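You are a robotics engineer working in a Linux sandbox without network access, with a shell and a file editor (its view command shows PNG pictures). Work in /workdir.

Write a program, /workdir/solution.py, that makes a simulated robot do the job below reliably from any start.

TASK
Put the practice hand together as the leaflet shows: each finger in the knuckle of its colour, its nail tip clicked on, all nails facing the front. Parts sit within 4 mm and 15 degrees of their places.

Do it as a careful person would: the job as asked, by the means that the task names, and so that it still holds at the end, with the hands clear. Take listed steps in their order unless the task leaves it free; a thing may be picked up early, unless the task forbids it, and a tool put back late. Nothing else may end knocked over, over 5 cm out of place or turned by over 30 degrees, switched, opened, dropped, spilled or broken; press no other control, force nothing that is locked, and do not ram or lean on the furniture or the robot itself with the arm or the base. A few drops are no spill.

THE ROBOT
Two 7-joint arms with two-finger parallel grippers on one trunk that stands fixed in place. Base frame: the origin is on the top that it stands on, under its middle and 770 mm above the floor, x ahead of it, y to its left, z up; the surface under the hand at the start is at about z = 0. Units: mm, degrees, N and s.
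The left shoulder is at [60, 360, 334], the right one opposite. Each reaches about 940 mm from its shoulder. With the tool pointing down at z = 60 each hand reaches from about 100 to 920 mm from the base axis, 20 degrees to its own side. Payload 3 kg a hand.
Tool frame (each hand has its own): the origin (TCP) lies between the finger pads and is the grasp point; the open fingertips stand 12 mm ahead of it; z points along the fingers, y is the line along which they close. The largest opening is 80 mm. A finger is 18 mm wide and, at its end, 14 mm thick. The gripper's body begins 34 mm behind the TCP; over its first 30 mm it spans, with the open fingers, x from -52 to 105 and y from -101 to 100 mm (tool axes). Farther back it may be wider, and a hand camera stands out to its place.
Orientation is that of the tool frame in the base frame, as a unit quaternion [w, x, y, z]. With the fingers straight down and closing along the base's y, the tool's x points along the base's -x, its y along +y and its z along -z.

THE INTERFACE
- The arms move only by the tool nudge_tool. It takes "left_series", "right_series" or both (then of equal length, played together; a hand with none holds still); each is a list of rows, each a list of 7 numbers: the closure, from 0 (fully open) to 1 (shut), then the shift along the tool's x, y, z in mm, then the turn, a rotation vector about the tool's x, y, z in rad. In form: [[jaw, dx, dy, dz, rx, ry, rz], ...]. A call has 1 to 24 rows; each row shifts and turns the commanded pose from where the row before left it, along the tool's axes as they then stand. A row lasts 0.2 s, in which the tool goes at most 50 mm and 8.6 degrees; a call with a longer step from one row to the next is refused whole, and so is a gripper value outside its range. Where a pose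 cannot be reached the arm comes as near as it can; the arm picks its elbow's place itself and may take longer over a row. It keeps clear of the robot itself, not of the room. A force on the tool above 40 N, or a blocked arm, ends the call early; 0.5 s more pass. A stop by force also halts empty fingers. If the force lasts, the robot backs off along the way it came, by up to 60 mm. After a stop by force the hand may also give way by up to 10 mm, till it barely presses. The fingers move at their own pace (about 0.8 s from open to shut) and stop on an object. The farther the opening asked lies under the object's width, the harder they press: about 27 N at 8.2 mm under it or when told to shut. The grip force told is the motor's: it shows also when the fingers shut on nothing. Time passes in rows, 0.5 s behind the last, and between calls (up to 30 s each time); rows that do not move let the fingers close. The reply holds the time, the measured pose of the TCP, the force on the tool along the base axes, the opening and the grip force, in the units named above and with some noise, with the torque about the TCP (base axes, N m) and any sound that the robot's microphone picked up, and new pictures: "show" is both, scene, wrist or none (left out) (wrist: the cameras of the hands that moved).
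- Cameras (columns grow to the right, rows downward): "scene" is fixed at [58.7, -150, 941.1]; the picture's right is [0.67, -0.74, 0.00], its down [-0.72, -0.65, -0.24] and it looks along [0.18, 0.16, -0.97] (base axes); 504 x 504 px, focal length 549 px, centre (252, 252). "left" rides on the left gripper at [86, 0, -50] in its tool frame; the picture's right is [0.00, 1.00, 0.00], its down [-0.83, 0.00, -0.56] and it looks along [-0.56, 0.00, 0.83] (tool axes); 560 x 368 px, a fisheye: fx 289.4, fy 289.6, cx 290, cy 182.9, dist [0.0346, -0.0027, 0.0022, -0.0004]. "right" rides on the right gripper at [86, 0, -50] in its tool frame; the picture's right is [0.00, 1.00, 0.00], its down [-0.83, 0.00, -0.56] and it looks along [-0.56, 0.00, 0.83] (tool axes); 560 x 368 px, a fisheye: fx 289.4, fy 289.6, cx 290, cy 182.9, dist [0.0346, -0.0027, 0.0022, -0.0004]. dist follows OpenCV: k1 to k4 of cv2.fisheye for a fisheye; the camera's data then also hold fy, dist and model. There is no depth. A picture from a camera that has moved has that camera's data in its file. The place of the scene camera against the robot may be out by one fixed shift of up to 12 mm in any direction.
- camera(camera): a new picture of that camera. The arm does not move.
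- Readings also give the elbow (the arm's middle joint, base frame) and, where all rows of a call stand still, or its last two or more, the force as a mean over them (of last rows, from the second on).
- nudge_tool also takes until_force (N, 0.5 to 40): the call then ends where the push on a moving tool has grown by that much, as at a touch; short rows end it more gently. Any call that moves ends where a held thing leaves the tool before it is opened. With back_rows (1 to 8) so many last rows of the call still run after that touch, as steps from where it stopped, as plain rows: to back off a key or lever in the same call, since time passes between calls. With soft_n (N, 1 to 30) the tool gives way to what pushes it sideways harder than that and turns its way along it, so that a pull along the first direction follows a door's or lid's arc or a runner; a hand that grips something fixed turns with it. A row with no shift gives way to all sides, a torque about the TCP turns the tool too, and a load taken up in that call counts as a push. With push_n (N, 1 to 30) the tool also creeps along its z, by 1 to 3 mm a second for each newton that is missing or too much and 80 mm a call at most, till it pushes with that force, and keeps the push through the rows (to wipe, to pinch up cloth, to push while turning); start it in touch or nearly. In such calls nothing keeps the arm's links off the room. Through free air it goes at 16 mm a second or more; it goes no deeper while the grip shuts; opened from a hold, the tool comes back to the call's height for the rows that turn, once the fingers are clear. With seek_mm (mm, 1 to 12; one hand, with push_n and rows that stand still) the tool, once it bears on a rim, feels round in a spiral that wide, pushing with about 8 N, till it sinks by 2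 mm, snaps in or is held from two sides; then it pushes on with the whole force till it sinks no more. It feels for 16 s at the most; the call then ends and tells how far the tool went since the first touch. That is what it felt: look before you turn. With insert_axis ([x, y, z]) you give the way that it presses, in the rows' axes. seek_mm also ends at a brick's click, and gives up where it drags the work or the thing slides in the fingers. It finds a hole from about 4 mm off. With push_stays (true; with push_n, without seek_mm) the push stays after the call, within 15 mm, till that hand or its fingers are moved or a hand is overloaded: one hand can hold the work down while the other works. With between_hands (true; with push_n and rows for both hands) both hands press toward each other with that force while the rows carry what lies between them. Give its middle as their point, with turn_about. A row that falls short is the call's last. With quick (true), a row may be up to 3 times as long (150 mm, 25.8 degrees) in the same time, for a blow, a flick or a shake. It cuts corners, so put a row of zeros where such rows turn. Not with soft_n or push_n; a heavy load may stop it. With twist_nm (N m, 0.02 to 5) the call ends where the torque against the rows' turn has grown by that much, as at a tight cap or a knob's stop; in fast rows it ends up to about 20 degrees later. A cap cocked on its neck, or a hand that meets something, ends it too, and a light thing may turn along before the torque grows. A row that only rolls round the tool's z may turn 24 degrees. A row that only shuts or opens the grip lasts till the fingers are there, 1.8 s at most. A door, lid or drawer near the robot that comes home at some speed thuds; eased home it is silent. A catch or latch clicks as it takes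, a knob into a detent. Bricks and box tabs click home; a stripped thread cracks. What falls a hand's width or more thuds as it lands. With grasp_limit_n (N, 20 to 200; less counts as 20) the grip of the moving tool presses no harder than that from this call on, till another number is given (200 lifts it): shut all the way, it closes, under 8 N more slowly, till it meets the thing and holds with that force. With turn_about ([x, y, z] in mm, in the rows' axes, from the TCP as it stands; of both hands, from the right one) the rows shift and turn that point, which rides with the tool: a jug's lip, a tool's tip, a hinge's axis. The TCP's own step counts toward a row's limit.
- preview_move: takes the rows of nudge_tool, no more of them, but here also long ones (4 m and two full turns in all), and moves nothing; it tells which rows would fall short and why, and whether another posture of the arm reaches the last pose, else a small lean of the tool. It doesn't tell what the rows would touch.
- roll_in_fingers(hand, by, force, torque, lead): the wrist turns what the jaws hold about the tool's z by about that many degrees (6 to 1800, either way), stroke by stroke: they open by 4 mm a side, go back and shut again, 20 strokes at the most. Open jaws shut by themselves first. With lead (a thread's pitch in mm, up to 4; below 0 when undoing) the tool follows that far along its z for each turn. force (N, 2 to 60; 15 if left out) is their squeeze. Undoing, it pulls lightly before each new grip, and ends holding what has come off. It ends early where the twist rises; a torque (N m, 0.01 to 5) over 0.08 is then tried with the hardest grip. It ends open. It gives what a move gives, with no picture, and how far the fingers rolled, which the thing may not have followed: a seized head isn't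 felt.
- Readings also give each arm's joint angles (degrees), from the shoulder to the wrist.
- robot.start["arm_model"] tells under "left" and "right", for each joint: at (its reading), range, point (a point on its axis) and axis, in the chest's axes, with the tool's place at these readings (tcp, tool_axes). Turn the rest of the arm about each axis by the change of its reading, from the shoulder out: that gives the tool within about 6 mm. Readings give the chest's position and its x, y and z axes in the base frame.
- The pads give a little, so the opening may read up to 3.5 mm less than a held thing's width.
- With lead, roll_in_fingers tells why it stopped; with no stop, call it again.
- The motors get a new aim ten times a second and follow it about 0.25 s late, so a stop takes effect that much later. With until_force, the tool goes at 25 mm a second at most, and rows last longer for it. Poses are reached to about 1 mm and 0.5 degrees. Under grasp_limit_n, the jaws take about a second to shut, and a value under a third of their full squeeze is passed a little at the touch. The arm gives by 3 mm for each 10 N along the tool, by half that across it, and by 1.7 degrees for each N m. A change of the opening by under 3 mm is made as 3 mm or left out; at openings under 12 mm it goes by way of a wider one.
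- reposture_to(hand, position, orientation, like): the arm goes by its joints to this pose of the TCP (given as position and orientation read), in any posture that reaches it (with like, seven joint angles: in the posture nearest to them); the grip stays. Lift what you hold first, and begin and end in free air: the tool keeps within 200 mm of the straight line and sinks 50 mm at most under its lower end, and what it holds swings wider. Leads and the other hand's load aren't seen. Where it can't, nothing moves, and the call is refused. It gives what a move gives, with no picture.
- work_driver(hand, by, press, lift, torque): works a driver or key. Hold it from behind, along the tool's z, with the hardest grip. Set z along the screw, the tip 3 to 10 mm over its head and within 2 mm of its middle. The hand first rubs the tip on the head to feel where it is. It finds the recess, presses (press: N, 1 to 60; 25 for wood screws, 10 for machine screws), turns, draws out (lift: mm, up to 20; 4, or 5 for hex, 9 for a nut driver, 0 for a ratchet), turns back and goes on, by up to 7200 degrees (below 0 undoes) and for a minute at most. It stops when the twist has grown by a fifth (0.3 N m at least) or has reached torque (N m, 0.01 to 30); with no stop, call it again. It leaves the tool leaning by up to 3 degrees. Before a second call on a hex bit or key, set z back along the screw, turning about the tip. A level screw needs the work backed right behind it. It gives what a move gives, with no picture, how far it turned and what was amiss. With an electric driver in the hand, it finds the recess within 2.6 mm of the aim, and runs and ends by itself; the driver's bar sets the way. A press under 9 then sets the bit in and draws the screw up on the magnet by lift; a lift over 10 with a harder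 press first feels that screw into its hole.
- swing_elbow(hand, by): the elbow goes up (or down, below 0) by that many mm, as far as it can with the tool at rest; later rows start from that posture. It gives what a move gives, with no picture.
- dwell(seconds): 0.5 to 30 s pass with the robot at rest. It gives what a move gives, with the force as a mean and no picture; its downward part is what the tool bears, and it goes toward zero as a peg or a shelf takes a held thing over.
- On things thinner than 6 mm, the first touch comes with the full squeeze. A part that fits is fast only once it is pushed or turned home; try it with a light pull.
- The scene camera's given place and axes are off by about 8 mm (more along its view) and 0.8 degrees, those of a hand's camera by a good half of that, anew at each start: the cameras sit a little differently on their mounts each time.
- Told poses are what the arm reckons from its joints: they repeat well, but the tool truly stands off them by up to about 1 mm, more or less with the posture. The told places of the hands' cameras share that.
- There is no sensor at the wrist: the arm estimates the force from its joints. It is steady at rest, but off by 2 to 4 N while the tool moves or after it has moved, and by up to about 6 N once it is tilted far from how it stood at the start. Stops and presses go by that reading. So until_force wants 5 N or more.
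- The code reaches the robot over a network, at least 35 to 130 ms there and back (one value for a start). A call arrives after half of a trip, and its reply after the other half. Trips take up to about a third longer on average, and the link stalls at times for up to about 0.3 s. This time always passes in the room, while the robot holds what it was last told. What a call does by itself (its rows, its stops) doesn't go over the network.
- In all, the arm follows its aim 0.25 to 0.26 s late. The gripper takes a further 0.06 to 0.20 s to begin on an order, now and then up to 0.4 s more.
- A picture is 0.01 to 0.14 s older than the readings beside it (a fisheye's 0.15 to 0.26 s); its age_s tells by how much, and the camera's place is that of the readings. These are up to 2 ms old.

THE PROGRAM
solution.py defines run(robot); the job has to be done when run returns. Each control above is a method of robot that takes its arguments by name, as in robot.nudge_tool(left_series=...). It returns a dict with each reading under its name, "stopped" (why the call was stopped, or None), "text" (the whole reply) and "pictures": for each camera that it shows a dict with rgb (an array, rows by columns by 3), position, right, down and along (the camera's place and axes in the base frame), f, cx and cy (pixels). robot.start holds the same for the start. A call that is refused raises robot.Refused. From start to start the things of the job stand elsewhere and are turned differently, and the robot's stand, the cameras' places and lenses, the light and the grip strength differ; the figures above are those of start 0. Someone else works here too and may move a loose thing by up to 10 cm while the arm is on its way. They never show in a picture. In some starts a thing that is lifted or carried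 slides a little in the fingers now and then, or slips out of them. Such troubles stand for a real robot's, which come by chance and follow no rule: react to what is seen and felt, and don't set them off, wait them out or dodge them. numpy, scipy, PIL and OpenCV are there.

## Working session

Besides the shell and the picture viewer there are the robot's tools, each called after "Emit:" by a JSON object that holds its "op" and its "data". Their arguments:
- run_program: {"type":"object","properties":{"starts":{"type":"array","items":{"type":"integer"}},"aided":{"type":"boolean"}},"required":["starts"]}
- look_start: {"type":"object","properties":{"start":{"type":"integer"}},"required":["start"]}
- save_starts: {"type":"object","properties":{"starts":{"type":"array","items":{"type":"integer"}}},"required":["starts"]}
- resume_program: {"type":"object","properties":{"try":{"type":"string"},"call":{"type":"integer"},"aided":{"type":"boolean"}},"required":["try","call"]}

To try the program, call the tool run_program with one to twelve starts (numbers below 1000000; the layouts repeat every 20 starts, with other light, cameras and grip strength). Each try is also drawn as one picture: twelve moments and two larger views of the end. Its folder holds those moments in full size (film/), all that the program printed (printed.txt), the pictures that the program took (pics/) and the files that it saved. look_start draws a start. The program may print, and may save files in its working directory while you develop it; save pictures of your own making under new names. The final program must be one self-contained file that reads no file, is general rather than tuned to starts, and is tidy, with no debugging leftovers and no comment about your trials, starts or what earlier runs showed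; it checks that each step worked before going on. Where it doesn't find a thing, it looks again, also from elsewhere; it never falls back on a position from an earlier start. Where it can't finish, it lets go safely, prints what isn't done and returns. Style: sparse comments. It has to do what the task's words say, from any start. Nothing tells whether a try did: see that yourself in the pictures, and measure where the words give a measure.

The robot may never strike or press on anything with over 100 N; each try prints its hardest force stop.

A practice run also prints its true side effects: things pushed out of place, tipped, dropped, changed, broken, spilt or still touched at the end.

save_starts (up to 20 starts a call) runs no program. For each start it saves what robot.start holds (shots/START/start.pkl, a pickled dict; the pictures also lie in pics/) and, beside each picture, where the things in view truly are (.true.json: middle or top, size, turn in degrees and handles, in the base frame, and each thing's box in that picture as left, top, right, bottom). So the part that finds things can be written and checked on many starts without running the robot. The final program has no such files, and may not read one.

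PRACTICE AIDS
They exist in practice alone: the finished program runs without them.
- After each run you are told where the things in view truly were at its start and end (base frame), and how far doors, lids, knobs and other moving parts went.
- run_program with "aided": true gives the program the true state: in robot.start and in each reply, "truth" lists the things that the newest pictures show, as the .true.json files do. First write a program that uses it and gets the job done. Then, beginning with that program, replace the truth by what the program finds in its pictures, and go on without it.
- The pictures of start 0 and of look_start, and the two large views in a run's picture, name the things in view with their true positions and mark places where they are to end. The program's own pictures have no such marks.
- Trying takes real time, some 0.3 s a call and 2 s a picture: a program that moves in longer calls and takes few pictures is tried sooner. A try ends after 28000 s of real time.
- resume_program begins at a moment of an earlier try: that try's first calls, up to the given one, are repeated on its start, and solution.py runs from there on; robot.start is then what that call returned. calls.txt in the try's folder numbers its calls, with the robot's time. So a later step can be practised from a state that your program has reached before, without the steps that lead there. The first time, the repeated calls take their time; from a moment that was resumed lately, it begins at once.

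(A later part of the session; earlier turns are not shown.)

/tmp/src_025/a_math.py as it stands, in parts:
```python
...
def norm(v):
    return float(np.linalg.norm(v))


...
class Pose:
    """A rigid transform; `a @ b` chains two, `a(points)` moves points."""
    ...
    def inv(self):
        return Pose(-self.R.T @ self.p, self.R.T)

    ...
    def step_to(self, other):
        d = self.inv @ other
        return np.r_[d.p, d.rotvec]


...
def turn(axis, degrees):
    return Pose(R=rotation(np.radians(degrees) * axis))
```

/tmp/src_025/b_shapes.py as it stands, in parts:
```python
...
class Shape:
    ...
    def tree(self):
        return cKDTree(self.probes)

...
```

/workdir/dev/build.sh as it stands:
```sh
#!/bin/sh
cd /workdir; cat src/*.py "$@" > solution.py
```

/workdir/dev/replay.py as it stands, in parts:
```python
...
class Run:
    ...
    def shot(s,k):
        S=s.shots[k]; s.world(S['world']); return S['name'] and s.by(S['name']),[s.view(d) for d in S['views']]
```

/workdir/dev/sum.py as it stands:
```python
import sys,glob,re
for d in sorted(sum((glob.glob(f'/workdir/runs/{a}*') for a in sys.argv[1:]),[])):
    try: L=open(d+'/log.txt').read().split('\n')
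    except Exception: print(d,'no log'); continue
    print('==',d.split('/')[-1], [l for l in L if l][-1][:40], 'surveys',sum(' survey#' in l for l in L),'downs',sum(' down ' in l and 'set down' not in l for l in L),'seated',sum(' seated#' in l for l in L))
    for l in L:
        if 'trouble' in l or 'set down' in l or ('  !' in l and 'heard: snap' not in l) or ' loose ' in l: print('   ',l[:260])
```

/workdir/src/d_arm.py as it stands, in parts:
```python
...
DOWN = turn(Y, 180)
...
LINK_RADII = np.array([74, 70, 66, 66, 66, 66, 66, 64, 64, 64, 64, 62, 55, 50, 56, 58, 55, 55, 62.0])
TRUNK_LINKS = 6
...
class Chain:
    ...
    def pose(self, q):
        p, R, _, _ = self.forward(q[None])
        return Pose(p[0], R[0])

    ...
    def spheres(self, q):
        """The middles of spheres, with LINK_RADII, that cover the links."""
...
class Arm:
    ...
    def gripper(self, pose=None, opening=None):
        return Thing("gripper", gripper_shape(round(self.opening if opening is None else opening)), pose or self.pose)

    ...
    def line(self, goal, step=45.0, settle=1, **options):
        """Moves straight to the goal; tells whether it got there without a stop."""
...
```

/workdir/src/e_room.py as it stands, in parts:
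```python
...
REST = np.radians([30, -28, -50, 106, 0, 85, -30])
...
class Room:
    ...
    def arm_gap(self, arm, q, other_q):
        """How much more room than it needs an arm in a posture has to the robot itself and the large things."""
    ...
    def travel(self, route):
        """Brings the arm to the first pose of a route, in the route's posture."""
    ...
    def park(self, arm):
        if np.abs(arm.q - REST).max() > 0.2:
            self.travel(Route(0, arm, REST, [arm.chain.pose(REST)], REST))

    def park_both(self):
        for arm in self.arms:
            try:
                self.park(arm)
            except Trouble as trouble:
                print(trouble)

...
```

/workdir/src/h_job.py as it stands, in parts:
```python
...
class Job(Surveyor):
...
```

Emit:
{"op": "run_program", "data": {"starts": [21,22,23,24,25,26,28,35]}}

```text
start 21: the program ran to its end; ended at 867 s after 554 calls; force stops 0; side effects: none; picture: runs/026_start21/film.png
truly, at the start (base frame, mm): practice hand middle [244.0, -8.0, 66.0], turned -105.0 degrees; practice thumb middle [346.0, 368.0, 10.0], turned -1.0 degrees; practice index finger middle [329.0, 174.0, 40.0], turned -112.0 degrees; practice middle finger middle [267.0, 259.0, 45.0], turned -84.0 degrees; practice ring finger middle [331.0, 229.0, 42.0], turned -67.0 degrees; practice little finger middle [265.0, 203.0, 34.0], turned -102.0 degrees; red nail tip middle [222.0, -195.0, 31.0], turned -102.0 degrees; yellow nail tip middle [288.0, -220.0, 31.0], turned -77.0 degrees; green nail tip middle [225.0, -251.0, 31.0], turned -65.0 degrees; blue nail tip middle [286.0, -165.0, 31.0], turned -95.0 degrees; purple nail tip middle [291.0, -275.0, 31.0], turned -73.0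 degrees; practice hand leaflet middle [614.0, -90.0, 133.0], turned -93.0 degrees; nail tip board middle [259.0, -221.0, 9.0], turned -87.0 degrees; finger block middle [301.0, 230.0, 10.0], turned -92.0 degrees
truly, at the end (base frame, mm): practice hand middle [244.0, -8.0, 66.0], turned -105.0 degrees; practice thumb middle [262.0, 60.0, 98.0], turned -105.0 degrees; practice index finger middle [254.0, 29.0, 147.0], turned -105.0 degrees; practice middle finger middle [247.0, 3.0, 156.0], turned -104.0 degrees; practice ring finger middle [240.0, -24.0, 150.0], turned -101.0 degrees; practice little finger middle [233.0, -48.0, 133.0], turned -100.0 degrees; red nail tip middle [267.0, 79.0, 125.0], turned -106.0 degrees; yellow nail tip middle [255.0, 34.0, 192.0], turned -103.0 degrees; green nail tip middle [247.0, 3.0, 206.0], turned -104.0 degrees; blue nail tip middle [238.0, -27.0, 197.0], turned -104.0 degrees; purple nail tip middle [230.0, -57.0, 170.0], turned -101.0 degrees
the left arm was stopped: out of reach
the practice hand is complete

start 22: the program ran to its end; ended at 709 s after 487 calls; force stops 0; side effects: none; picture: runs/026_start22/film.png
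truly, at the start (base frame, mm): practice hand middle [274.0, 33.0, 66.0], turned -82.0 degrees; practice thumb middle [300.0, 366.0, 10.0], turned -178.0 degrees; practice index finger middle [325.0, 171.0, 40.0], turned -110.0 degrees; practice middle finger middle [260.0, 254.0, 45.0], turned -82.0 degrees; practice ring finger middle [325.0, 226.0, 42.0], turned -65.0 degrees; practice little finger middle [260.0, 198.0, 34.0], turned -100.0 degrees; red nail tip middle [251.0, -215.0, 21.0], turned 150.0 degrees; yellow nail tip middle [324.0, -235.0, 31.0], turned -81.0 degrees; green nail tip middle [259.0, -262.0, 31.0], turned -69.0 degrees; blue nail tip middle [325.0, -180.0, 31.0], turned -99.0 degrees; purple nail tip middle [323.0, -290.0, 31.0], turned -77.0 degrees; practice hand leaflet middle [598.0, -145.0, 133.0], turned -107.0 degrees; nail tip board middle [294.0, -234.0, 9.0], turned -91.0 degrees; finger block middle [295.0, 226.0, 10.0], turned -90.0 degrees
truly, at the end (base frame, mm): practice hand middle [274.0, 33.0, 66.0], turned -81.0 degrees; practice thumb middle [263.0, 103.0, 98.0], turned -83.0 degrees; practice index finger middle [268.0, 71.0, 147.0], turned -81.0 degrees; practice middle finger middle [272.0, 44.0, 156.0], turned -81.0 degrees; practice ring finger middle [276.0, 18.0, 150.0], turned -81.0 degrees; practice little finger middle [280.0, -8.0, 133.0], turned -81.0 degrees; red nail tip middle [260.0, 122.0, 125.0], turned -81.0 degrees; yellow nail tip middle [267.0, 77.0, 192.0], turned -79.0 degrees; green nail tip middle [271.0, 44.0, 206.0], turned -81.0 degrees; blue nail tip middle [276.0, 14.0, 197.0], turned -80.0 degrees; purple nail tip middle [281.0, -17.0, 171.0], turned -79.0 degrees
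the practice hand is complete

start 23: the program ran to its end; ended at 851 s after 542 calls; force stops 0; side effects: none; picture: runs/026_start23/film.png
truly, at the start (base frame, mm): practice hand middle [243.0, 23.0, 66.0], turned -126.0 degrees; practice thumb middle [364.0, 286.0, 29.0], turned -96.0 degrees; practice index finger middle [329.0, 182.0, 40.0], turned -128.0 degrees; practice middle finger middle [293.0, 281.0, 45.0], turned -100.0 degrees; practice ring finger middle [346.0, 234.0, 42.0], turned -83.0 degrees; red nail tip middle [236.0, -219.0, 31.0], turned -110.0 degrees; yellow nail tip middle [298.0, -253.0, 31.0], turned -85.0 degrees; green nail tip middle [231.0, -275.0, 31.0], turned -73.0 degrees; blue nail tip middle [280.0, -206.0, 20.0], turned -79.0 degrees; purple nail tip middle [293.0, -308.0, 31.0], turned -81.0 degrees; practice hand leaflet middle [615.0, -128.0, 133.0], turned -83.0 degrees; nail tip board middle [269.0, -251.0, 9.0], turned -95.0 degrees
truly, at the end (base frame, mm): practice hand middle [244.0, 23.0, 66.0], turned -126.0 degrees; practice thumb middle [285.0, 80.0, 98.0], turned -126.0 degrees; practice index finger middle [266.0, 54.0, 147.0], turned -127.0 degrees; practice middle finger middle [250.0, 32.0, 156.0], turned -123.0 degrees; practice ring finger middle [234.0, 10.0, 150.0], turned -126.0 degrees; practice little finger middle [219.0, -11.0, 133.0], turned -120.0 degrees; red nail tip middle [296.0, 96.0, 125.0], turned -118.0 degrees; yellow nail tip middle [269.0, 59.0, 192.0], turned -122.0 degrees; green nail tip middle [250.0, 32.0, 206.0], turned -127.0 degrees; blue nail tip middle [232.0, 7.0, 197.0], turned -129.0 degrees; purple nail tip middle [212.0, -20.0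, 170.0], turned -121.0 degrees
the left arm was stopped: out of reach
the practice hand is complete

start 24: the program ran to its end; ended at 745 s after 517 calls; force stops 0; side effects: none; picture: runs/026_start24/film.png
truly, at the start (base frame, mm): practice hand middle [335.0, 29.0, 66.0], turned -117.0 degrees; practice thumb middle [392.0, 302.0, 10.0], turned -83.0 degrees; practice index finger middle [317.0, 182.0, 40.0], turned -103.0 degrees; practice middle finger middle [243.0, 256.0, 45.0], turned -75.0 degrees; practice ring finger middle [311.0, 236.0, 42.0], turned -58.0 degrees; practice little finger middle [250.0, 200.0, 34.0], turned -93.0 degrees; red nail tip middle [228.0, -239.0, 31.0], turned -91.0 degrees; yellow nail tip middle [298.0, -250.0, 31.0], turned -66.0 degrees; green nail tip middle [253.0, -283.0, 21.0], turned -106.0 degrees; blue nail tip middle [284.0, -197.0, 31.0], turned -84.0 degrees; purple nail tip middle [311.0, -304.0, 31.0], turned -62.0 degrees; practice hand leaflet middle [616.0, -79.0, 133.0], turned -100.0 degrees; finger block middle [281.0, 233.0, 10.0], turned -83.0 degrees
truly, at the end (base frame, mm): practice hand middle [335.0, 30.0, 66.0], turned -117.0 degrees; practice thumb middle [367.0, 92.0, 98.0], turned -117.0 degrees; practice index finger middle [352.0, 64.0, 147.0], turned -117.0 degrees; practice middle finger middle [340.0, 40.0, 156.0], turned -117.0 degrees; practice ring finger middle [327.0, 15.0, 150.0], turned -117.0 degrees; practice little finger middle [315.0, -9.0, 133.0], turned -117.0 degrees; red nail tip middle [376.0, 110.0, 125.0], turned -113.0 degrees; yellow nail tip middle [355.0, 69.0, 192.0], turned -115.0 degrees; green nail tip middle [340.0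, 40.0, 206.0], turned -119.0 degrees; blue nail tip middle [325.0, 12.0, 197.0], turned -115.0 degrees; purple nail tip middle [309.0, -19.0, 170.0], turned -115.0 degrees
the practice hand is complete

start 25: the program ran to its end; ended at 970 s after 574 calls; force stops 0; side effects: none; picture: runs/026_start25/film.png
truly, at the start (base frame, mm): practice hand middle [315.0, -30.0, 66.0], turned 22.0 degrees; practice thumb middle [239.0, 356.0, 10.0], turned 6.0 degrees; practice index finger middle [340.0, 175.0, 40.0], turned -102.0 degrees; practice middle finger middle [263.0, 248.0, 45.0], turned -74.0 degrees; practice ring finger middle [332.0, 229.0, 42.0], turned -57.0 degrees; practice little finger middle [272.0, 192.0, 34.0], turned -92.0 degrees; red nail tip middle [230.0, -245.0, 31.0], turned -81.0 degrees; yellow nail tip middle [301.0, -244.0, 31.0], turned -56.0 degrees; green nail tip middle [252.0, -276.0, 21.0], turned -129.0 degrees; blue nail tip middle [279.0, -194.0, 31.0], turned -74.0 degrees; purple nail tip middle [308.0, -294.0, 20.0], turned 151.0 degrees; practice hand leaflet middle [602.0, -42.0, 133.0], turned -72.0 degrees; finger block middle [302.0, 225.0, 10.0], turned -81.0 degrees; nail tip board middle [274.0, -256.0, 9.0], turned -66.0 degrees
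truly, at the end (base frame, mm): practice hand middle [315.0, -30.0, 66.0], turned 22.0 degrees; practice thumb middle [239.0, 356.0, 10.0], turned 6.0 degrees; practice index finger middle [280.0, -44.0, 147.0], turned 22.0 degrees; practice middle finger middle [305.0, -34.0, 156.0], turned 22.0 degrees; practice ring finger middle [330.0, -23.0, 150.0], turned 24.0 degrees; practice little finger middle [353.0, -14.0, 133.0], turned 24.0 degrees; red nail tip middle [230.0, -245.0, 31.0], turned -81.0 degrees; yellow nail tip middle [301.0, -244.0, 31.0], turned -56.0 degrees; green nail tip middle [252.0, -276.0, 21.0], turned -129.0 degrees; blue nail tip middle [279.0, -194.0, 31.0], turned -74.0 degrees; purple nail tip middle [308.0, -294.0, 20.0], turned 151.0 degrees; finger block middle [302.0, 224.0, 10.0], turned -82.0 degrees
the right arm was stopped: out of reach
the right arm was stopped: out of reach
the right arm was stopped: out of reach
the right arm was stopped: out of reach
the right arm cannot move so: it found no way there; nothing moved
the right arm was stopped: out of reach
too many troubles

start 26: the program ran to its end; ended at 1234 s after 798 calls; force stops 0; side effects: none; picture: runs/026_start26/film.png
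truly, at the start (base frame, mm): practice hand middle [260.0, -4.0, 66.0], turned -175.0 degrees; practice thumb middle [379.0, 227.0, 10.0], turned -89.0 degrees; practice index finger middle [305.0, 180.0, 40.0], turned -111.0 degrees; practice middle finger middle [242.0, 264.0, 45.0], turned -83.0 degrees; practice ring finger middle [306.0, 235.0, 42.0], turned -66.0 degrees; practice little finger middle [241.0, 208.0, 34.0], turned -101.0 degrees; red nail tip middle [255.0, -217.0, 31.0], turned -105.0 degrees; yellow nail tip middle [320.0, -246.0, 31.0], turned -80.0 degrees; green nail tip middle [240.0, -265.0, 21.0], turned -31.0 degrees; blue nail tip middle [320.0, -191.0, 31.0], turned -98.0 degrees; purple nail tip middle [303.0, -296.0, 20.0], turned 19.0 degrees; practice hand leaflet middle [601.0, -86.0, 133.0], turned -108.0 degrees; nail tip board middle [290.0, -246.0, 9.0], turned -90.0 degrees
truly, at the end (base frame, mm): practice hand middle [261.0, -4.0, 66.0], turned -175.0 degrees; practice thumb middle [331.0, 2.0, 98.0], turned -175.0 degrees; practice index finger middle [299.0, -1.0, 147.0], turned -174.0 degrees; practice middle finger middle [271.0, -3.0, 156.0], turned -177.0 degrees; practice ring finger middle [245.0, -6.0, 150.0], turned -177.0 degrees; practice little finger middle [219.0, -8.0, 133.0], turned -175.0 degrees; red nail tip middle [351.0, 4.0, 125.0], turned -173.0 degrees; yellow nail tip middle [305.0, 0.0, 192.0], turned -173.0 degrees; green nail tip middle [271.0, -3.0, 206.0], turned -172.0 degrees; blue nail tip middle [241.0, -6.0, 197.0], turned -174.0 degrees; purple nail tip middle [210.0, -8.0, 170.0], turned -178.0 degrees
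the little nail tip does not go in
the practice hand is complete

start 28: the program ran to its end; ended at 725 s after 390 calls; force stops 0; side effects: none; picture: runs/026_start28/film.png
truly, at the start (base frame, mm): practice hand middle [271.0, -33.0, 66.0], turned -93.0 degrees; practice thumb middle [212.0, 362.0, 10.0], turned 180.0 degrees; practice index finger middle [341.0, 171.0, 40.0], turned -105.0 degrees; practice middle finger middle [269.0, 249.0, 45.0], turned -77.0 degrees; practice ring finger middle [336.0, 226.0, 42.0], turned -60.0 degrees; practice little finger middle [274.0, 193.0, 34.0], turned -95.0 degrees; red nail tip middle [228.0, -207.0, 21.0], turned -153.0 degrees; yellow nail tip middle [301.0, -235.0, 31.0], turned -86.0 degrees; green nail tip middle [234.0, -257.0, 31.0], turned -74.0 degrees; blue nail tip middle [301.0, -196.0, 20.0], turned 20.0 degrees; purple nail tip middle [282.0, -280.0, 20.0], turned -28.0 degrees; practice hand leaflet middle [621.0, -55.0, 133.0], turned -89.0 degrees; finger block middle [307.0, 224.0, 10.0], turned -85.0 degrees; nail tip board middle [272.0, -232.0, 9.0], turned -96.0 degrees
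truly, at the end (base frame, mm): practice hand middle [371.0, -38.0, 66.0], turned -92.0 degrees; practice thumb middle [212.0, 362.0, 10.0], turned 180.0 degrees; practice index finger middle [341.0, 171.0, 40.0], turned -105.0 degrees; practice middle finger middle [269.0, 249.0, 45.0], turned -77.0 degrees; practice ring finger middle [336.0, 226.0, 42.0], turned -60.0 degrees; practice little finger middle [274.0, 193.0, 34.0], turned -95.0 degrees; red nail tip middle [228.0, -207.0, 21.0], turned -153.0 degrees; yellow nail tip middle [301.0, -235.0, 31.0], turned -86.0 degrees; green nail tip middle [234.0, -257.0, 31.0], turned -74.0 degrees; blue nail tip middle [301.0, -196.0, 20.0], turned 20.0 degrees; purple nail tip middle [282.0, -280.0, 20.0], turned -28.0 degrees; finger block middle [307.0, 224.0, 10.0], turned -85.0 degrees; handbag hook middle [-40.0, 497.0, 4.0], turned -90.0 degrees; heat mat middle [315.0, 776.0, 4.0], turned -88.0 degrees
the right arm finds no clear way
the right arm finds no clear way
the right arm finds no clear way
the right arm finds no clear way
the right arm finds no clear way
the right arm finds no clear way
the right arm finds no clear way
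the right arm finds no clear way
the right arm finds no clear way
the right arm finds no clear way
too many troubles

start 35: the program ran to its end; ended at 1313 s after 824 calls; force stops 0; side effects: none; picture: runs/026_start35/film.png
truly, at the start (base frame, mm): practice hand middle [266.0, -24.0, 66.0], turned -101.0 degrees; practice thumb middle [319.0, 289.0, 29.0], turned -84.0 degrees; practice index finger middle [309.0, 179.0, 40.0], turned -116.0 degrees; practice middle finger middle [252.0, 268.0, 45.0], turned -88.0 degrees; practice ring finger middle [314.0, 234.0, 42.0], turned -71.0 degrees; practice little finger middle [246.0, 213.0, 34.0], turned -106.0 degrees; red nail tip middle [241.0, -198.0, 21.0], turned -123.0 degrees; yellow nail tip middle [314.0, -240.0, 31.0], turned -73.0 degrees; green nail tip middle [253.0, -276.0, 31.0], turned -61.0 degrees; blue nail tip middle [288.0, -122.0, 8.0], turned 90.0 degrees; purple nail tip middle [338.0, -302.0, 20.0], turned 41.0 degrees; practice hand leaflet middle [620.0, -84.0, 133.0], turned -103.0 degrees; nail tip board middle [285.0, -244.0, 9.0], turned -83.0 degrees; finger block middle [284.0, 237.0, 10.0], turned -96.0 degrees
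truly, at the end (base frame, mm): practice hand middle [266.0, -24.0, 66.0], turned -101.0 degrees; practice thumb middle [279.0, 45.0, 98.0], turned -101.0 degrees; practice index finger middle [273.0, 13.0, 147.0], turned -99.0 degrees; practice middle finger middle [268.0, -13.0, 156.0], turned -101.0 degrees; practice ring finger middle [262.0, -40.0, 150.0], turned -101.0 degrees; practice little finger middle [257.0, -65.0, 133.0], turned -101.0 degrees; red nail tip middle [283.0, 64.0, 125.0], turned -98.0 degrees; yellow nail tip middle [274.0, 18.0, 192.0], turned -98.0 degrees; green nail tip middle [267.0, -13.0, 206.0], turned -100.0 degrees; blue nail tip middle [261.0, -44.0, 197.0], turned -98.0 degrees; purple nail tip middle [255.0, -74.0, 170.0], turned -103.0 degrees
the little nail tip slipped out
no part that is due can be found and reached
the practice hand is complete
```

```bash
cd /workdir && python3 dev/sum.py 026 | cut -c1-230
```

```text
== 026_start21 c554 t867 r747 end surveys 2 downs 10 seated 10
    c297 t469 r388   !nudge_tool ["left hand out of reach, approached as far as the arm can: row 3 (row 3: the arm would meet the robot's body; short by 6.0 mm and 0.0 degrees)"]
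    c297 t469 r388 trouble#49 the left arm was stopped: out of reach @ assemble:1472 step:1495 fetch:1510 go:910
== 026_start22 c487 t709 r632 end surveys 1 downs 10 seated 10
    c455 t662 r592 loose 0.54 0.67
== 026_start23 c542 t851 r731 end surveys 2 downs 12 seated 10
    c261 t409 r330   !nudge_tool ["left hand out of reach, approached as far as the arm can: row 3 (row 3: the arm would meet the robot's body; short by 6.0 mm and 0.0 degrees)"]
    c261 t409 r330 trouble#50 the left arm was stopped: out of reach @ assemble:1472 step:1495 fetch:1510 go:910
== 026_start24 c517 t745 r675 end surveys 1 downs 12 seated 10
== 026_start25 c573 t970 r767 end surveys 5 downs 4 seated 4
    c224 t352 r297   !nudge_tool ["right hand out of reach, approached as far as the arm can: row 4 (row 4: the arm would meet the robot's body; short by 7.0 mm and 0.0 degrees)"]
    c224 t352 r297 trouble#37 the right arm was stopped: out of reach @ assemble:1472 step:1495 fetch:1510 go:910
    c315 t515 r428   !nudge_tool ["right hand out of reach, approached as far as the arm can: row 4 (row 4: the arm would meet the robot's body; short by 19.0 mm and 0.0 degrees)"]
    c315 t515 r428 trouble#39 the right arm was stopped: out of reach @ assemble:1472 step:1495 fetch:1510 go:910
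    c396 t658 r542   !nudge_tool ["right hand out of reach, approached as far as the arm can: row 4 (row 4: the arm would meet the robot's body; short by 9.0 mm and 0.0 degrees)"]
    c396 t658 r542 trouble#41 the right arm was stopped: out of reach @ assemble:1472 step:1495 fetch:1510 go:910
    c489 t823 r662   !nudge_tool ["right hand out of reach, approached as far as the arm can: row 4 (row 4: the arm would meet the robot's body; short by 21.0 mm and 0.0 degrees)"]
    c489 t823 r662 trouble#43 the right arm was stopped: out of reach @ assemble:1472 step:1495 fetch:1510 go:910
    c573 t970 r767   !nudge_tool ["right hand out of reach, approached as far as the arm can: row 4 (row 4: the arm would meet the robot's body; short by 5.0 mm and 0.0 degrees)"]
    c573 t970 r767 trouble#45 the right arm was stopped: out of reach @ assemble:1472 step:1495 fetch:1510 go:910
== 026_start26 c798 t1234 r1236 end surveys 3 downs 26 seated 10
    c152 t253 r179 loose 0.46 0.69
    c221 t357 r261 loose 0.54 0.54
    c469 t724 r607 loose 0.41 0.47
    c478 t741 r621 loose 0.44 0.46
    c481 t747 r628 loose 0.45 0.44
    c484 t751 r636 loose 0.51 0.50
    c490 t759 r651 loose 0.46 0.55
    c493 t762 r659 loose 0.48 0.51
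    c499 t769 r673 loose 0.47 0.46
    c502 t773 r680 loose 0.52 0.52
    c508 t780 r694 loose 0.55 0.52
    c511 t784 r702 loose 0.52 0.48
    c517 t791 r717 loose 0.48 0.48
    c520 t794 r725 loose 0.43 0.51
    c526 t801 r738 loose 0.50 0.47
    c529 t805 r746 loose 0.52 0.51
    c535 t812 r759 loose 0.54 0.55
    c538 t815 r767 loose 0.48 0.54
    c544 t822 r779 loose 0.47 0.49
    c547 t826 r786 loose 0.47 0.49
    c553 t833 r799 loose 0.48 0.51
    c554 t836 r804 trouble#141 the little nail tip does not go in @ assemble:1472 step:1486 insert:1609
    c595 t907 r873 loose 0.42 0.48
    c598 t914 r882 loose 0.50 0.50
    c601 t918 r890 loose 0.53 0.55
    c607 t925 r904 loose 0.53 0.54
    c610 t928 r912 loose 0.50 0.51
    c616 t936 r929 loose 0.50 0.58
    c619 t939 r937 loose 0.50 0.50
    c625 t947 r952 loose 0.50 0.52
    c628 t950 r960 loose 0.53 0.52
    c634 t958 r977 loose 0.44 0.45
    c637 t961 r985 loose 0.41 0.46
    c643 t969 r1000 loose 0.51 0.52
    c646 t972 r1008 loose 0.48 0.48
    c652 t980 r1020 loose 0.50 0.51
    c655 t983 r1028 loose 0.52 0.54
    c661 t990 r1042 loose 0.52 0.50
    c664 t994 r1049 loose 0.49 0.52
    c670 t1001 r1063 loose 0.54 0.56
    c672 t1005 r1070 set down little nail tip [439.54 151.45  21.48]
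== 026_start28 c390 t725 r589 end surveys 5 downs 0 seated 0
    c80 t144 r126 trouble#1 the right arm finds no clear way @ assemble:1472 step:1495 fetch:1505 take_over:1082 travel:1040 joint_path:1066
    c156 t292 r238 trouble#3 the right arm finds no clear way @ assemble:1472 step:1495 fetch:1505 take_over:1082 travel:1040 joint_path:1066
    c233 t432 r351 trouble#5 the right arm finds no clear way @ assemble:1472 step:1495 fetch:1505 take_over:1082 travel:1040 joint_path:1066
    c313 t585 r475 trouble#7 the right arm finds no clear way @ assemble:1472 step:1495 fetch:1505 take_over:1082 travel:1040 joint_path:1066
    c390 t725 r589 trouble#9 the right arm finds no clear way @ assemble:1472 step:1495 fetch:1505 take_over:1082 travel:1040 joint_path:1066
== 026_start35 c824 t1313 r1033 end surveys 5 downs 13 seated 10
    c367 t545 r456   !reposture_to stopped (left hand): the held thing left the tool; the commanded pose is now the measured one ['heard: thud']
    c367 t545 r456 trouble#76 the little nail tip slipped out @ assemble:1472 step:1486 hand_over:1565 take_over:1082 travel:1041 swing:923 call:884 read:869
    c497 t757 r618 set down ring nail tip [443.48 145.63  18.89]
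    c620 t961 r779 trouble#108 no part that is due can be found and reached @ assemble:1472 step:1500
    c686 t1078 r852 set down little nail tip [438.49 148.88  16.52]
```

```bash
cd /workdir && head -c 3000 runs/026_start28/log.txt | cut -c1-200; echo; grep -n "way\|someone\|moved" runs/026_start28/printed.txt | head -5; sed -n 1,12p runs/026_start28/calls.txt | cut -c1-160
```

```text
c32 t54 r37 bases ['nail tip board', 'finger block', 'practice hand']
c32 t54 r38 either way [np.float32(464.7168), np.float32(-13141.609)]
c32 t54 r38 bases met 0.81
c70 t118 r79 calibrated 0.84 [array([ 7.07, -1.08,  3.5 , -0.53,  0.46, -0.08]), array([ 2.84, -3.52, -0.59, -0.1 , -0.09,  0.16])]
c70 t118 r99 parts 10 10 1
c80 t144 r122 parts 10 10 0
c80 t144 r122 turn middle finger 0.22 82.17
c80 t144 r122 confirm middle finger 0.77 [269. 249.  47.]
c80 t144 r122 turn ring finger 0.15 86.62
c80 t144 r123 confirm ring finger 0.73 [336. 226.  44.]
c80 t144 r123 turn index finger 0.09 78.10
c80 t144 r123 confirm index finger 0.68 [340. 171.  41.]
c80 t144 r124 turn little finger 0.29 67.15
c80 t144 r124 confirm little finger 0.74 [274. 193.  36.]
c80 t144 r124 turn thumb finger 0.06 116.28
c80 t144 r124 confirm thumb finger 0.66 [211. 362.  10.]
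c80 t144 r124 confirm middle nail tip 0.78 [ 233. -257.   31.]
c80 t144 r124 confirm ring nail tip 0.78 [ 301. -196.   21.]
c80 t144 r124 confirm index nail tip 0.76 [ 301. -236.   32.]
c80 t144 r124 confirm little nail tip 0.87 [ 282. -280.   21.]
c80 t144 r125 confirm thumb nail tip 0.86 [ 228. -208.   22.]
c80 t144 r125 survey#0 
     practice hand [271.2 -33.3  65.7] z1.00 yaw-93 
     finger block [305.9 223.8  10.5] z1.00 yaw95 
     nail tip board [ 271.4 -232.8    5.4] z1.00 yaw84 
     leaflet [622.9 -55.4 132.5] z1.00 yaw-89 
     middle finger [268.9 248.9  46.7] z1.00 yaw-81 
     ring finger [336.2 226.2  43.6] z1.00 yaw-64 
     index finger [340.4 171.4  41.2] z1.00 yaw-103 
     little finger [273.7 193.1  36.3] z1.00 yaw-92 
     thumb finger [211.3 362.1   9.8] z-0.01 yaw179 
     middle nail tip [ 233.5 -257.2   31.3] z1.00 yaw-73 
     ring nail tip [ 301.2 -196.    20.7] z-0.01 yaw24 
     index nail tip [ 301.2 -235.8   31.6] z1.00 yaw-85 
     little nail tip [ 282.1 -280.1   20.6] z-0.02 yaw-28 
     thumb nail tip [ 228.3 -207.7   22.4] z-0.02 yaw-152
c80 t144 r126 fetch middle finger right 0.00 True
c80 t144 r126 trouble#1 the right arm finds no clear way @ assemble:1472 step:1495 fetch:1505 take_over:1082 travel:1040 joint_path:1066
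c111 t207 r164 bases ['practice hand', 'nail tip board', 'finger block']
c111 t207 r165 either way [np.float32(26501.988), np.float32(-11289.328)]
c111 t207 r166 bases met 0.81
c146 t268 r210 calibrated 0.76 [array([ 7.36, -0.82,  3.47, -0.48,  0.4 , -0.14]), array([ 3.12, -2.55, -0.54,  0.08, -0.14,  0.13])]
c146 t268 r215 parts 10 10 1
c156 t292 r235 parts 10 10 0
c156 t292 r236 turn middle finger 0.24 35.20
c156 t292 r236 confirm middle finger 0.73 [269. 249.  47.]
c156 t292 r236 turn ring finger 0.19 108.08
c156 t292 r236 confirm ring finger 0.71 [336. 226.  44.]
c156 t292 r236 turn index finger 0.19 121.30
c156 t292 r236 confirm index finger 0.76 [341. 172.  42.]
c156 t292 r236 turn little finger 0.02 131.71
c156 t292 r236 confirm little finger 0.72 [274. 193.  36.]
c156 t292 r237 turn thumb finger 0.25 128.41
c156 t292 r237 confirm thumb finger 

1:the right arm finds no clear way
2:the right arm finds no clear way
3:the right arm finds no clear way
4:the right arm finds no clear way
5:the right arm finds no clear way
1 1.2 s nudge_tool
2 2.5 s nudge_tool
3 3.5 s nudge_tool
4 4.5 s nudge_tool
5 6.9 s reposture_to
6 8.6 s reposture_to
7 10.2 s reposture_to
8 11.7 s reposture_to
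9 17.1 s nudge_tool
10 17.9 s nudge_tool
11 18.0 s camera
12 20.9 s reposture_to
```

View /workdir/runs/026_start28/film.png

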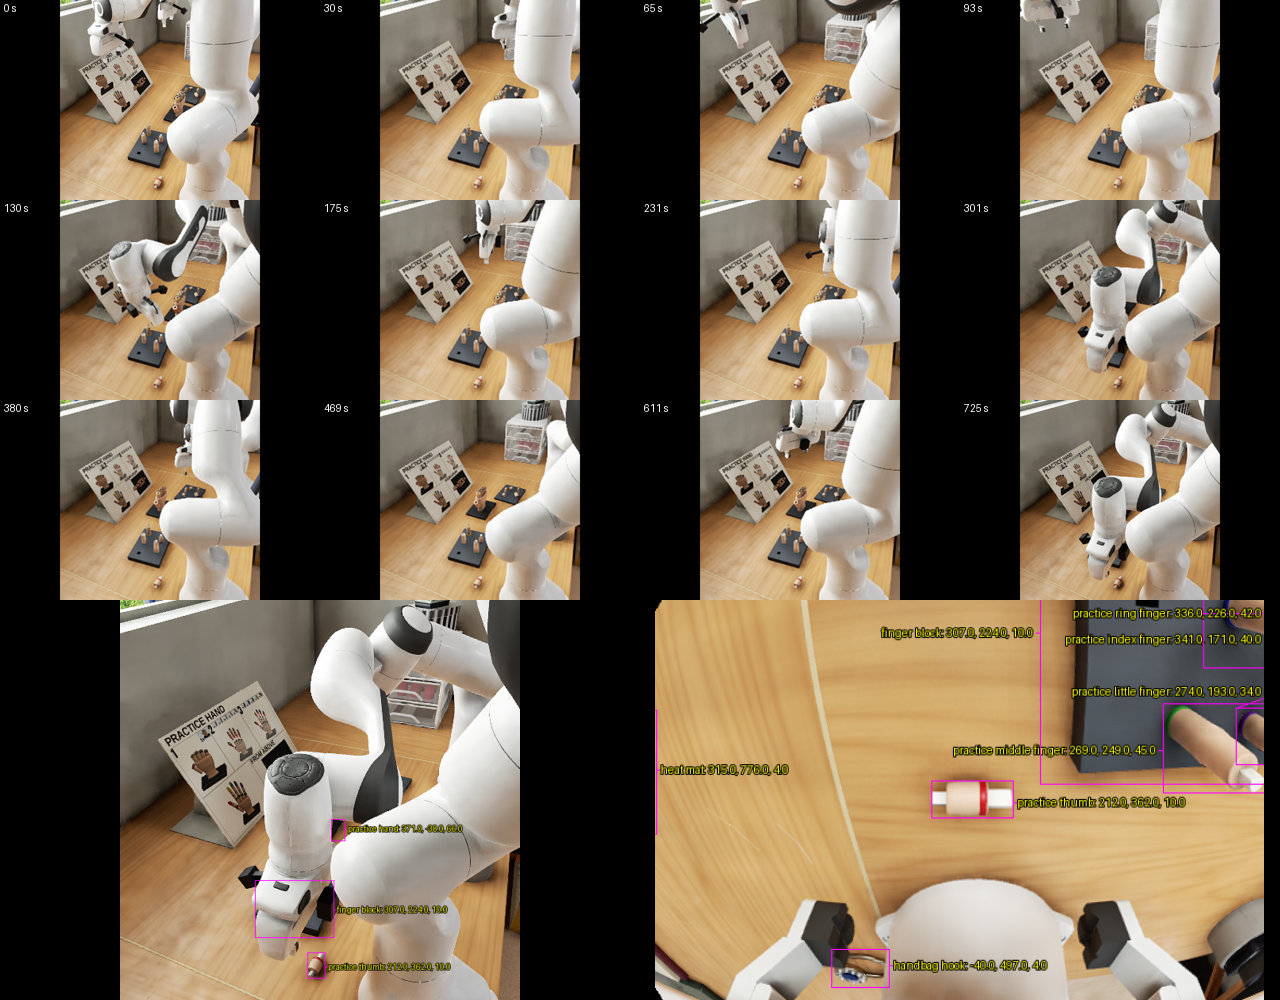

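```bash
cd /workdir/dev && cat > t65.py <<'E'
from replay import *
def parts(j,arm,q,other_q):
    other=j.other(arm); mine,theirs=arm.chain.spheres(q),other.chain.spheres(other_q)
    moving,radii=mine[TRUNK_LINKS:],LINK_RADII[TRUNK_LINKS:]
    balls=np.vstack([np.c_[theirs,LINK_RADII],j.posts])
    d=np.linalg.norm(moving[:,None]-balls[:,:3],axis=2)-radii[:,None]-balls[:,3]; a,b=np.unravel_index(d.argmin(),d.shape)
    out='link %d-%d %.0f'%(a+TRUNK_LINKS,b,d.min())
    d2=d[:,len(theirs):]; a,b=np.unravel_index(d2.argmin(),d2.shape); out+=' post %d-%d %.0f'%(a+TRUNK_LINKS,b,d2.min())
    balls=np.vstack([balls,np.c_[mine,LINK_RADII][:TRUNK_LINKS+2]]); g=arm.gripper(arm.chain.pose(q),40)
    dd,ii=g.shape.tree.query(g.pose.inv(balls[:,:3])); dd=dd-balls[:,3]; b=dd.argmin()
    out+=' grip %d %s %.0f at %s'%(b,balls[b].round(),dd[b],g.shape.probes[ii[b]].round())
    own=np.linalg.norm(moving[5:,None]-mine[:TRUNK_LINKS+2],axis=2)-radii[5:,None]-LINK_RADII[:TRUNK_LINKS+2]; out+=' own %.0f'%own.min()
    return out
if __name__=='__main__':
  for n in ('026_start21','026_start23','026_start25','026_start28'):
    r=Run(n); j=r.job
    for k,S in enumerate(r.shots):
        if S['tag']!='trouble': continue
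        r.shot(k); arm=max(j.arms,key=lambda a:np.abs(a.q-REST).max()); o=j.other(arm)
        print(n,k,arm.side,np.degrees(arm.q).round(),arm.pose.p.round(),arm.pose.R[:,2],arm.pose.R[:,0],'gap %.0f'%j.arm_gap(arm,arm.q,o.q),'\n     ',parts(j,arm,arm.q,o.q))
E
python3 t65.py; grep -B3 "out of reach, app" ../runs/026_start2[135]/log.txt | grep fetch | cut -c1-120
```

```text
026_start21 49 left [ 73.  31.   2. 109.  -2.  40.  28.] [ 225. -251.  115.] [ 0. -0. -1.] [-0.67  0.74 -0.  ] gap 12 
      link 14-5 37 post 8-15 112 grip 3 [  60. -360.  224.   66.] 25 at [  27. -103. -106.] own 122
026_start23 50 left [ 55.  37.  22. 102. -19.  45.  53.] [ 227. -273.  114.] [ 0.    0.01 -1.  ] [-0.83  0.56  0.  ] gap 8 
      link 14-5 42 post 8-15 153 grip 3 [  60. -360.  224.   66.] 18 at [  32. -103. -112.] own 125
026_start25 37 right [ 52.  47.  25.  92. -10.  37. -26.] [246. 337. 100.] [-0.14  0.19 -0.97] [ 0.19 -0.96 -0.22] gap 25 
      link 14-4 54 post 9-13 163 grip 2 [ 60. 360. 144.  66.] 35 at [-14.  98. -33.] own 128
026_start25 39 right [ 52.  42.  23. 104.  -9.  17. -26.] [244. 329. 108.] [-0.08  0.38 -0.92] [ 0.18 -0.9  -0.39] gap 25 
      link 14-4 67 post 9-14 165 grip 2 [ 60. 360. 144.  66.] 35 at [-14.  98. -33.] own 124
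026_start25 41 right [ 52.  47.  26.  92. -11.  38. -24.] [247. 338. 101.] [-0.14  0.19 -0.97] [ 0.18 -0.96 -0.21] gap 24 
      link 14-4 55 post 9-13 166 grip 2 [ 60. 360. 144.  66.] 34 at [-14.  98. -33.] own 128
026_start25 43 right [ 49.  42.  26. 104. -14.  17. -22.] [244. 328. 110.] [-0.08  0.39 -0.92] [ 0.17 -0.9  -0.39] gap 25 
      link 14-4 72 post 13-8 173 grip 2 [ 60. 360. 144.  66.] 35 at [-14.  98. -33.] own 124
026_start25 45 right [ 52.  47.  25.  92. -10.  36. -26.] [247. 337.  98.] [-0.14  0.2  -0.97] [ 0.19 -0.96 -0.22] gap 25 
      link 14-4 52 post 9-13 163 grip 2 [ 60. 360. 144.  66.] 35 at [-14.  98. -33.] own 128
026_start28 1 right [ 38.  66.  62.  75. -58.  72. -48.] [227. 355. 146.] [ 0. -0. -1.] [ 0.87 -0.5   0.  ] gap 0 
      link 17-5 25 post 13-9 220 grip 3 [ 60. 360. 224.  66.] 45 at [-53.  19. -75.] own 128
026_start28 3 right [ 40.  67.  61.  72. -58.  73. -79.] [229. 364. 145.] [ 0.  0. -1.] [1. 0. 0.] gap 1 
      link 17-5 26 post 9-12 214 grip 3 [ 60. 360. 224.  66.] 51 at [-53.   3. -78.] own 128
026_start28 5 right [ 38.  66.  62.  75. -58.  72. -48.] [228. 356. 146.] [ 0.  0. -1.] [ 0.86 -0.5  -0.  ] gap 1 
      link 17-5 26 post 13-9 221 grip 3 [ 60. 360. 224.  66.] 47 at [-53.  19. -75.] own 128
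026_start28 7 right [ 41.  69.  60.  72. -59.  71. -79.] [228. 365. 118.] [ 0. -0. -1.] [ 1.  0. -0.] gap 1 
      link 16-5 26 post 9-11 210 grip 3 [ 60. 360. 224.  66.] 51 at [-53.   9. -85.] own 128
026_start28 9 right [ 40.  69.  60.  72. -59.  71. -79.] [228. 365. 117.] [ 0.  0. -1.] [1. 0. 0.] gap 1 
      link 16-5 26 post 9-11 211 grip 2 [ 60. 360. 144.  66.] 51 at [-53.  12. -47.] own 128
../runs/026_start21/log.txt-c291 t455 r379 fetch middle nail tip left 0.93 True
../runs/026_start23/log.txt-c254 t388 r318 fetch middle nail tip left 1.67 True
../runs/026_start25/log.txt-c218 t337 r289 fetch thumb finger right 2.15 False
../runs/026_start25/log.txt-c310 t496 r416 fetch thumb finger right 2.25 False
../runs/026_start25/log.txt-c390 t637 r532 fetch thumb finger right 2.57 False
../runs/026_start25/log.txt-c482 t804 r653 fetch thumb finger right 2.23 False
../runs/026_start25/log.txt-c566 t950 r757 fetch thumb finger right 2.31 False
```

View /workdir/runs/026_start25/film.png

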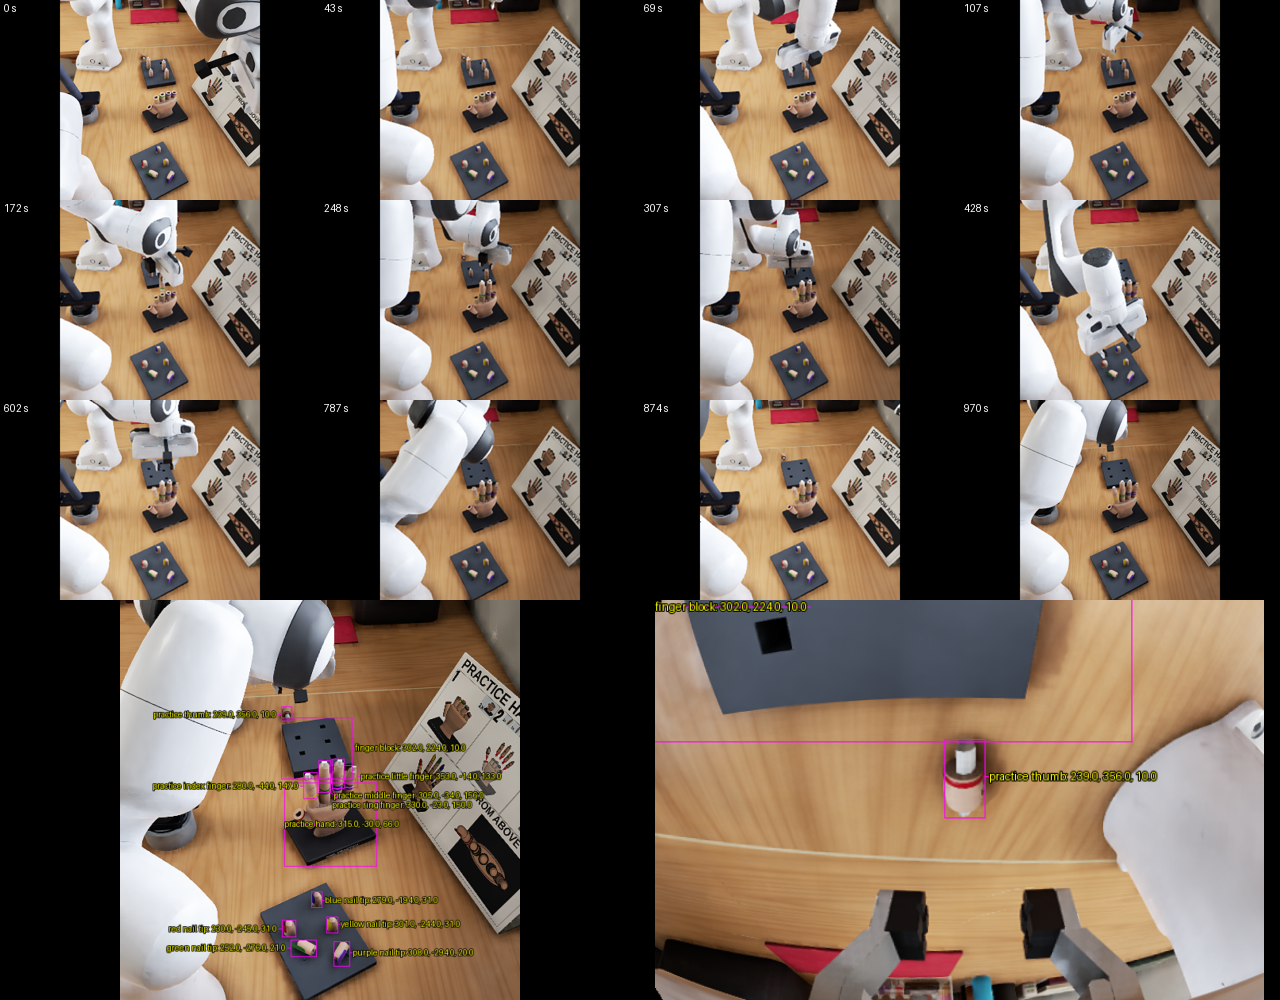

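```bash
cd /workdir && cat > dev/e22.py <<'E'


def run(robot):
    import re
    job = _STATE['job'] = Job(robot)
    for arm in job.arms:
        arm.line(Pose(arm.aim.p + (-40, 0, max(0, 380 - arm.aim.p[2])), arm.aim.R))
    job.park_both()
    res = []
    for arm in job.arms[::-1]:
        s = np.sign(job.other(arm).chain.shoulder[1]); base = job.other(arm).chain.shoulder * (1, 1, 0)
        for yaw in (0, 90, 180, 270):
            for az in (-60, -30, 0, 25):
                way = turn(Z, az * s)(X); R = (turn(Z, (az + yaw) * s) @ DOWN).R
                high = Pose(base + 300 * way + 400 * Z, R)
                route = job.route(arm, [high])
                if not route: continue
                try: job.travel(route)
                except Trouble as t: print(t); continue
                for z in (12, 50, 90, 130):
                    a, b = Pose(base + 300 * way + z * Z, R), Pose(base + 90 * way + z * Z, R)
                    o = robot.preview_move(**{arm.side + '_series': [[0.6, *map(float, arm.aim.step_to(a))], [0.6, *map(float, a.step_to(b))]]})
                    res.append((arm.side, yaw, az, z, R, base, way, o['text'], route.q))
        job.park(arm)
    pickle.dump(res, open('res.pkl', 'wb'))
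    print(res[0][-2])
E
sh dev/build.sh dev/dbg.py dev/e22.py
```

```text
(no output)
```

Emit:
{"op": "run_program", "data": {"starts": [25], "aided": true}}

```text
start 25: the program ran to its end; ended at 59 s after 82 calls; force stops 0; side effects: none; picture: runs/027_start25/film.png
truly, at the start (base frame, mm): practice hand middle [315.0, -30.0, 66.0], turned 22.0 degrees; practice thumb middle [239.0, 356.0, 10.0], turned 6.0 degrees; practice index finger middle [340.0, 175.0, 40.0], turned -102.0 degrees; practice middle finger middle [263.0, 248.0, 45.0], turned -74.0 degrees; practice ring finger middle [332.0, 229.0, 42.0], turned -57.0 degrees; practice little finger middle [272.0, 192.0, 34.0], turned -92.0 degrees; red nail tip middle [230.0, -245.0, 31.0], turned -81.0 degrees; yellow nail tip middle [301.0, -244.0, 31.0], turned -56.0 degrees; green nail tip middle [252.0, -276.0, 21.0], turned -129.0 degrees; blue nail tip middle [279.0, -194.0, 31.0], turned -74.0 degrees; purple nail tip middle [308.0, -294.0, 20.0], turned 151.0 degrees; practice hand leaflet middle [602.0, -42.0, 133.0], turned -72.0 degrees; finger block middle [302.0, 225.0, 10.0], turned -81.0 degrees; nail tip board middle [274.0, -256.0, 9.0], turned -66.0 degrees
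truly, at the end (base frame, mm): practice hand middle [315.0, -30.0, 66.0], turned 22.0 degrees; practice thumb middle [239.0, 356.0, 10.0], turned 6.0 degrees; practice index finger middle [340.0, 175.0, 40.0], turned -102.0 degrees; practice middle finger middle [263.0, 248.0, 45.0], turned -74.0 degrees; practice ring finger middle [332.0, 229.0, 42.0], turned -57.0 degrees; practice little finger middle [272.0, 192.0, 34.0], turned -92.0 degrees; red nail tip middle [230.0, -245.0, 31.0], turned -81.0 degrees; yellow nail tip middle [301.0, -244.0, 31.0], turned -56.0 degrees; green nail tip middle [252.0, -276.0, 21.0], turned -129.0 degrees; blue nail tip middle [279.0, -194.0, 31.0], turned -74.0 degrees; purple nail tip middle [308.0, -294.0, 20.0], turned 151.0 degrees
right hand would fall short: row 2 (row 2: the arm would meet the robot's body; short by 123.0 mm and 0.0 degrees; no clear posture reaches the last pose from here)
```

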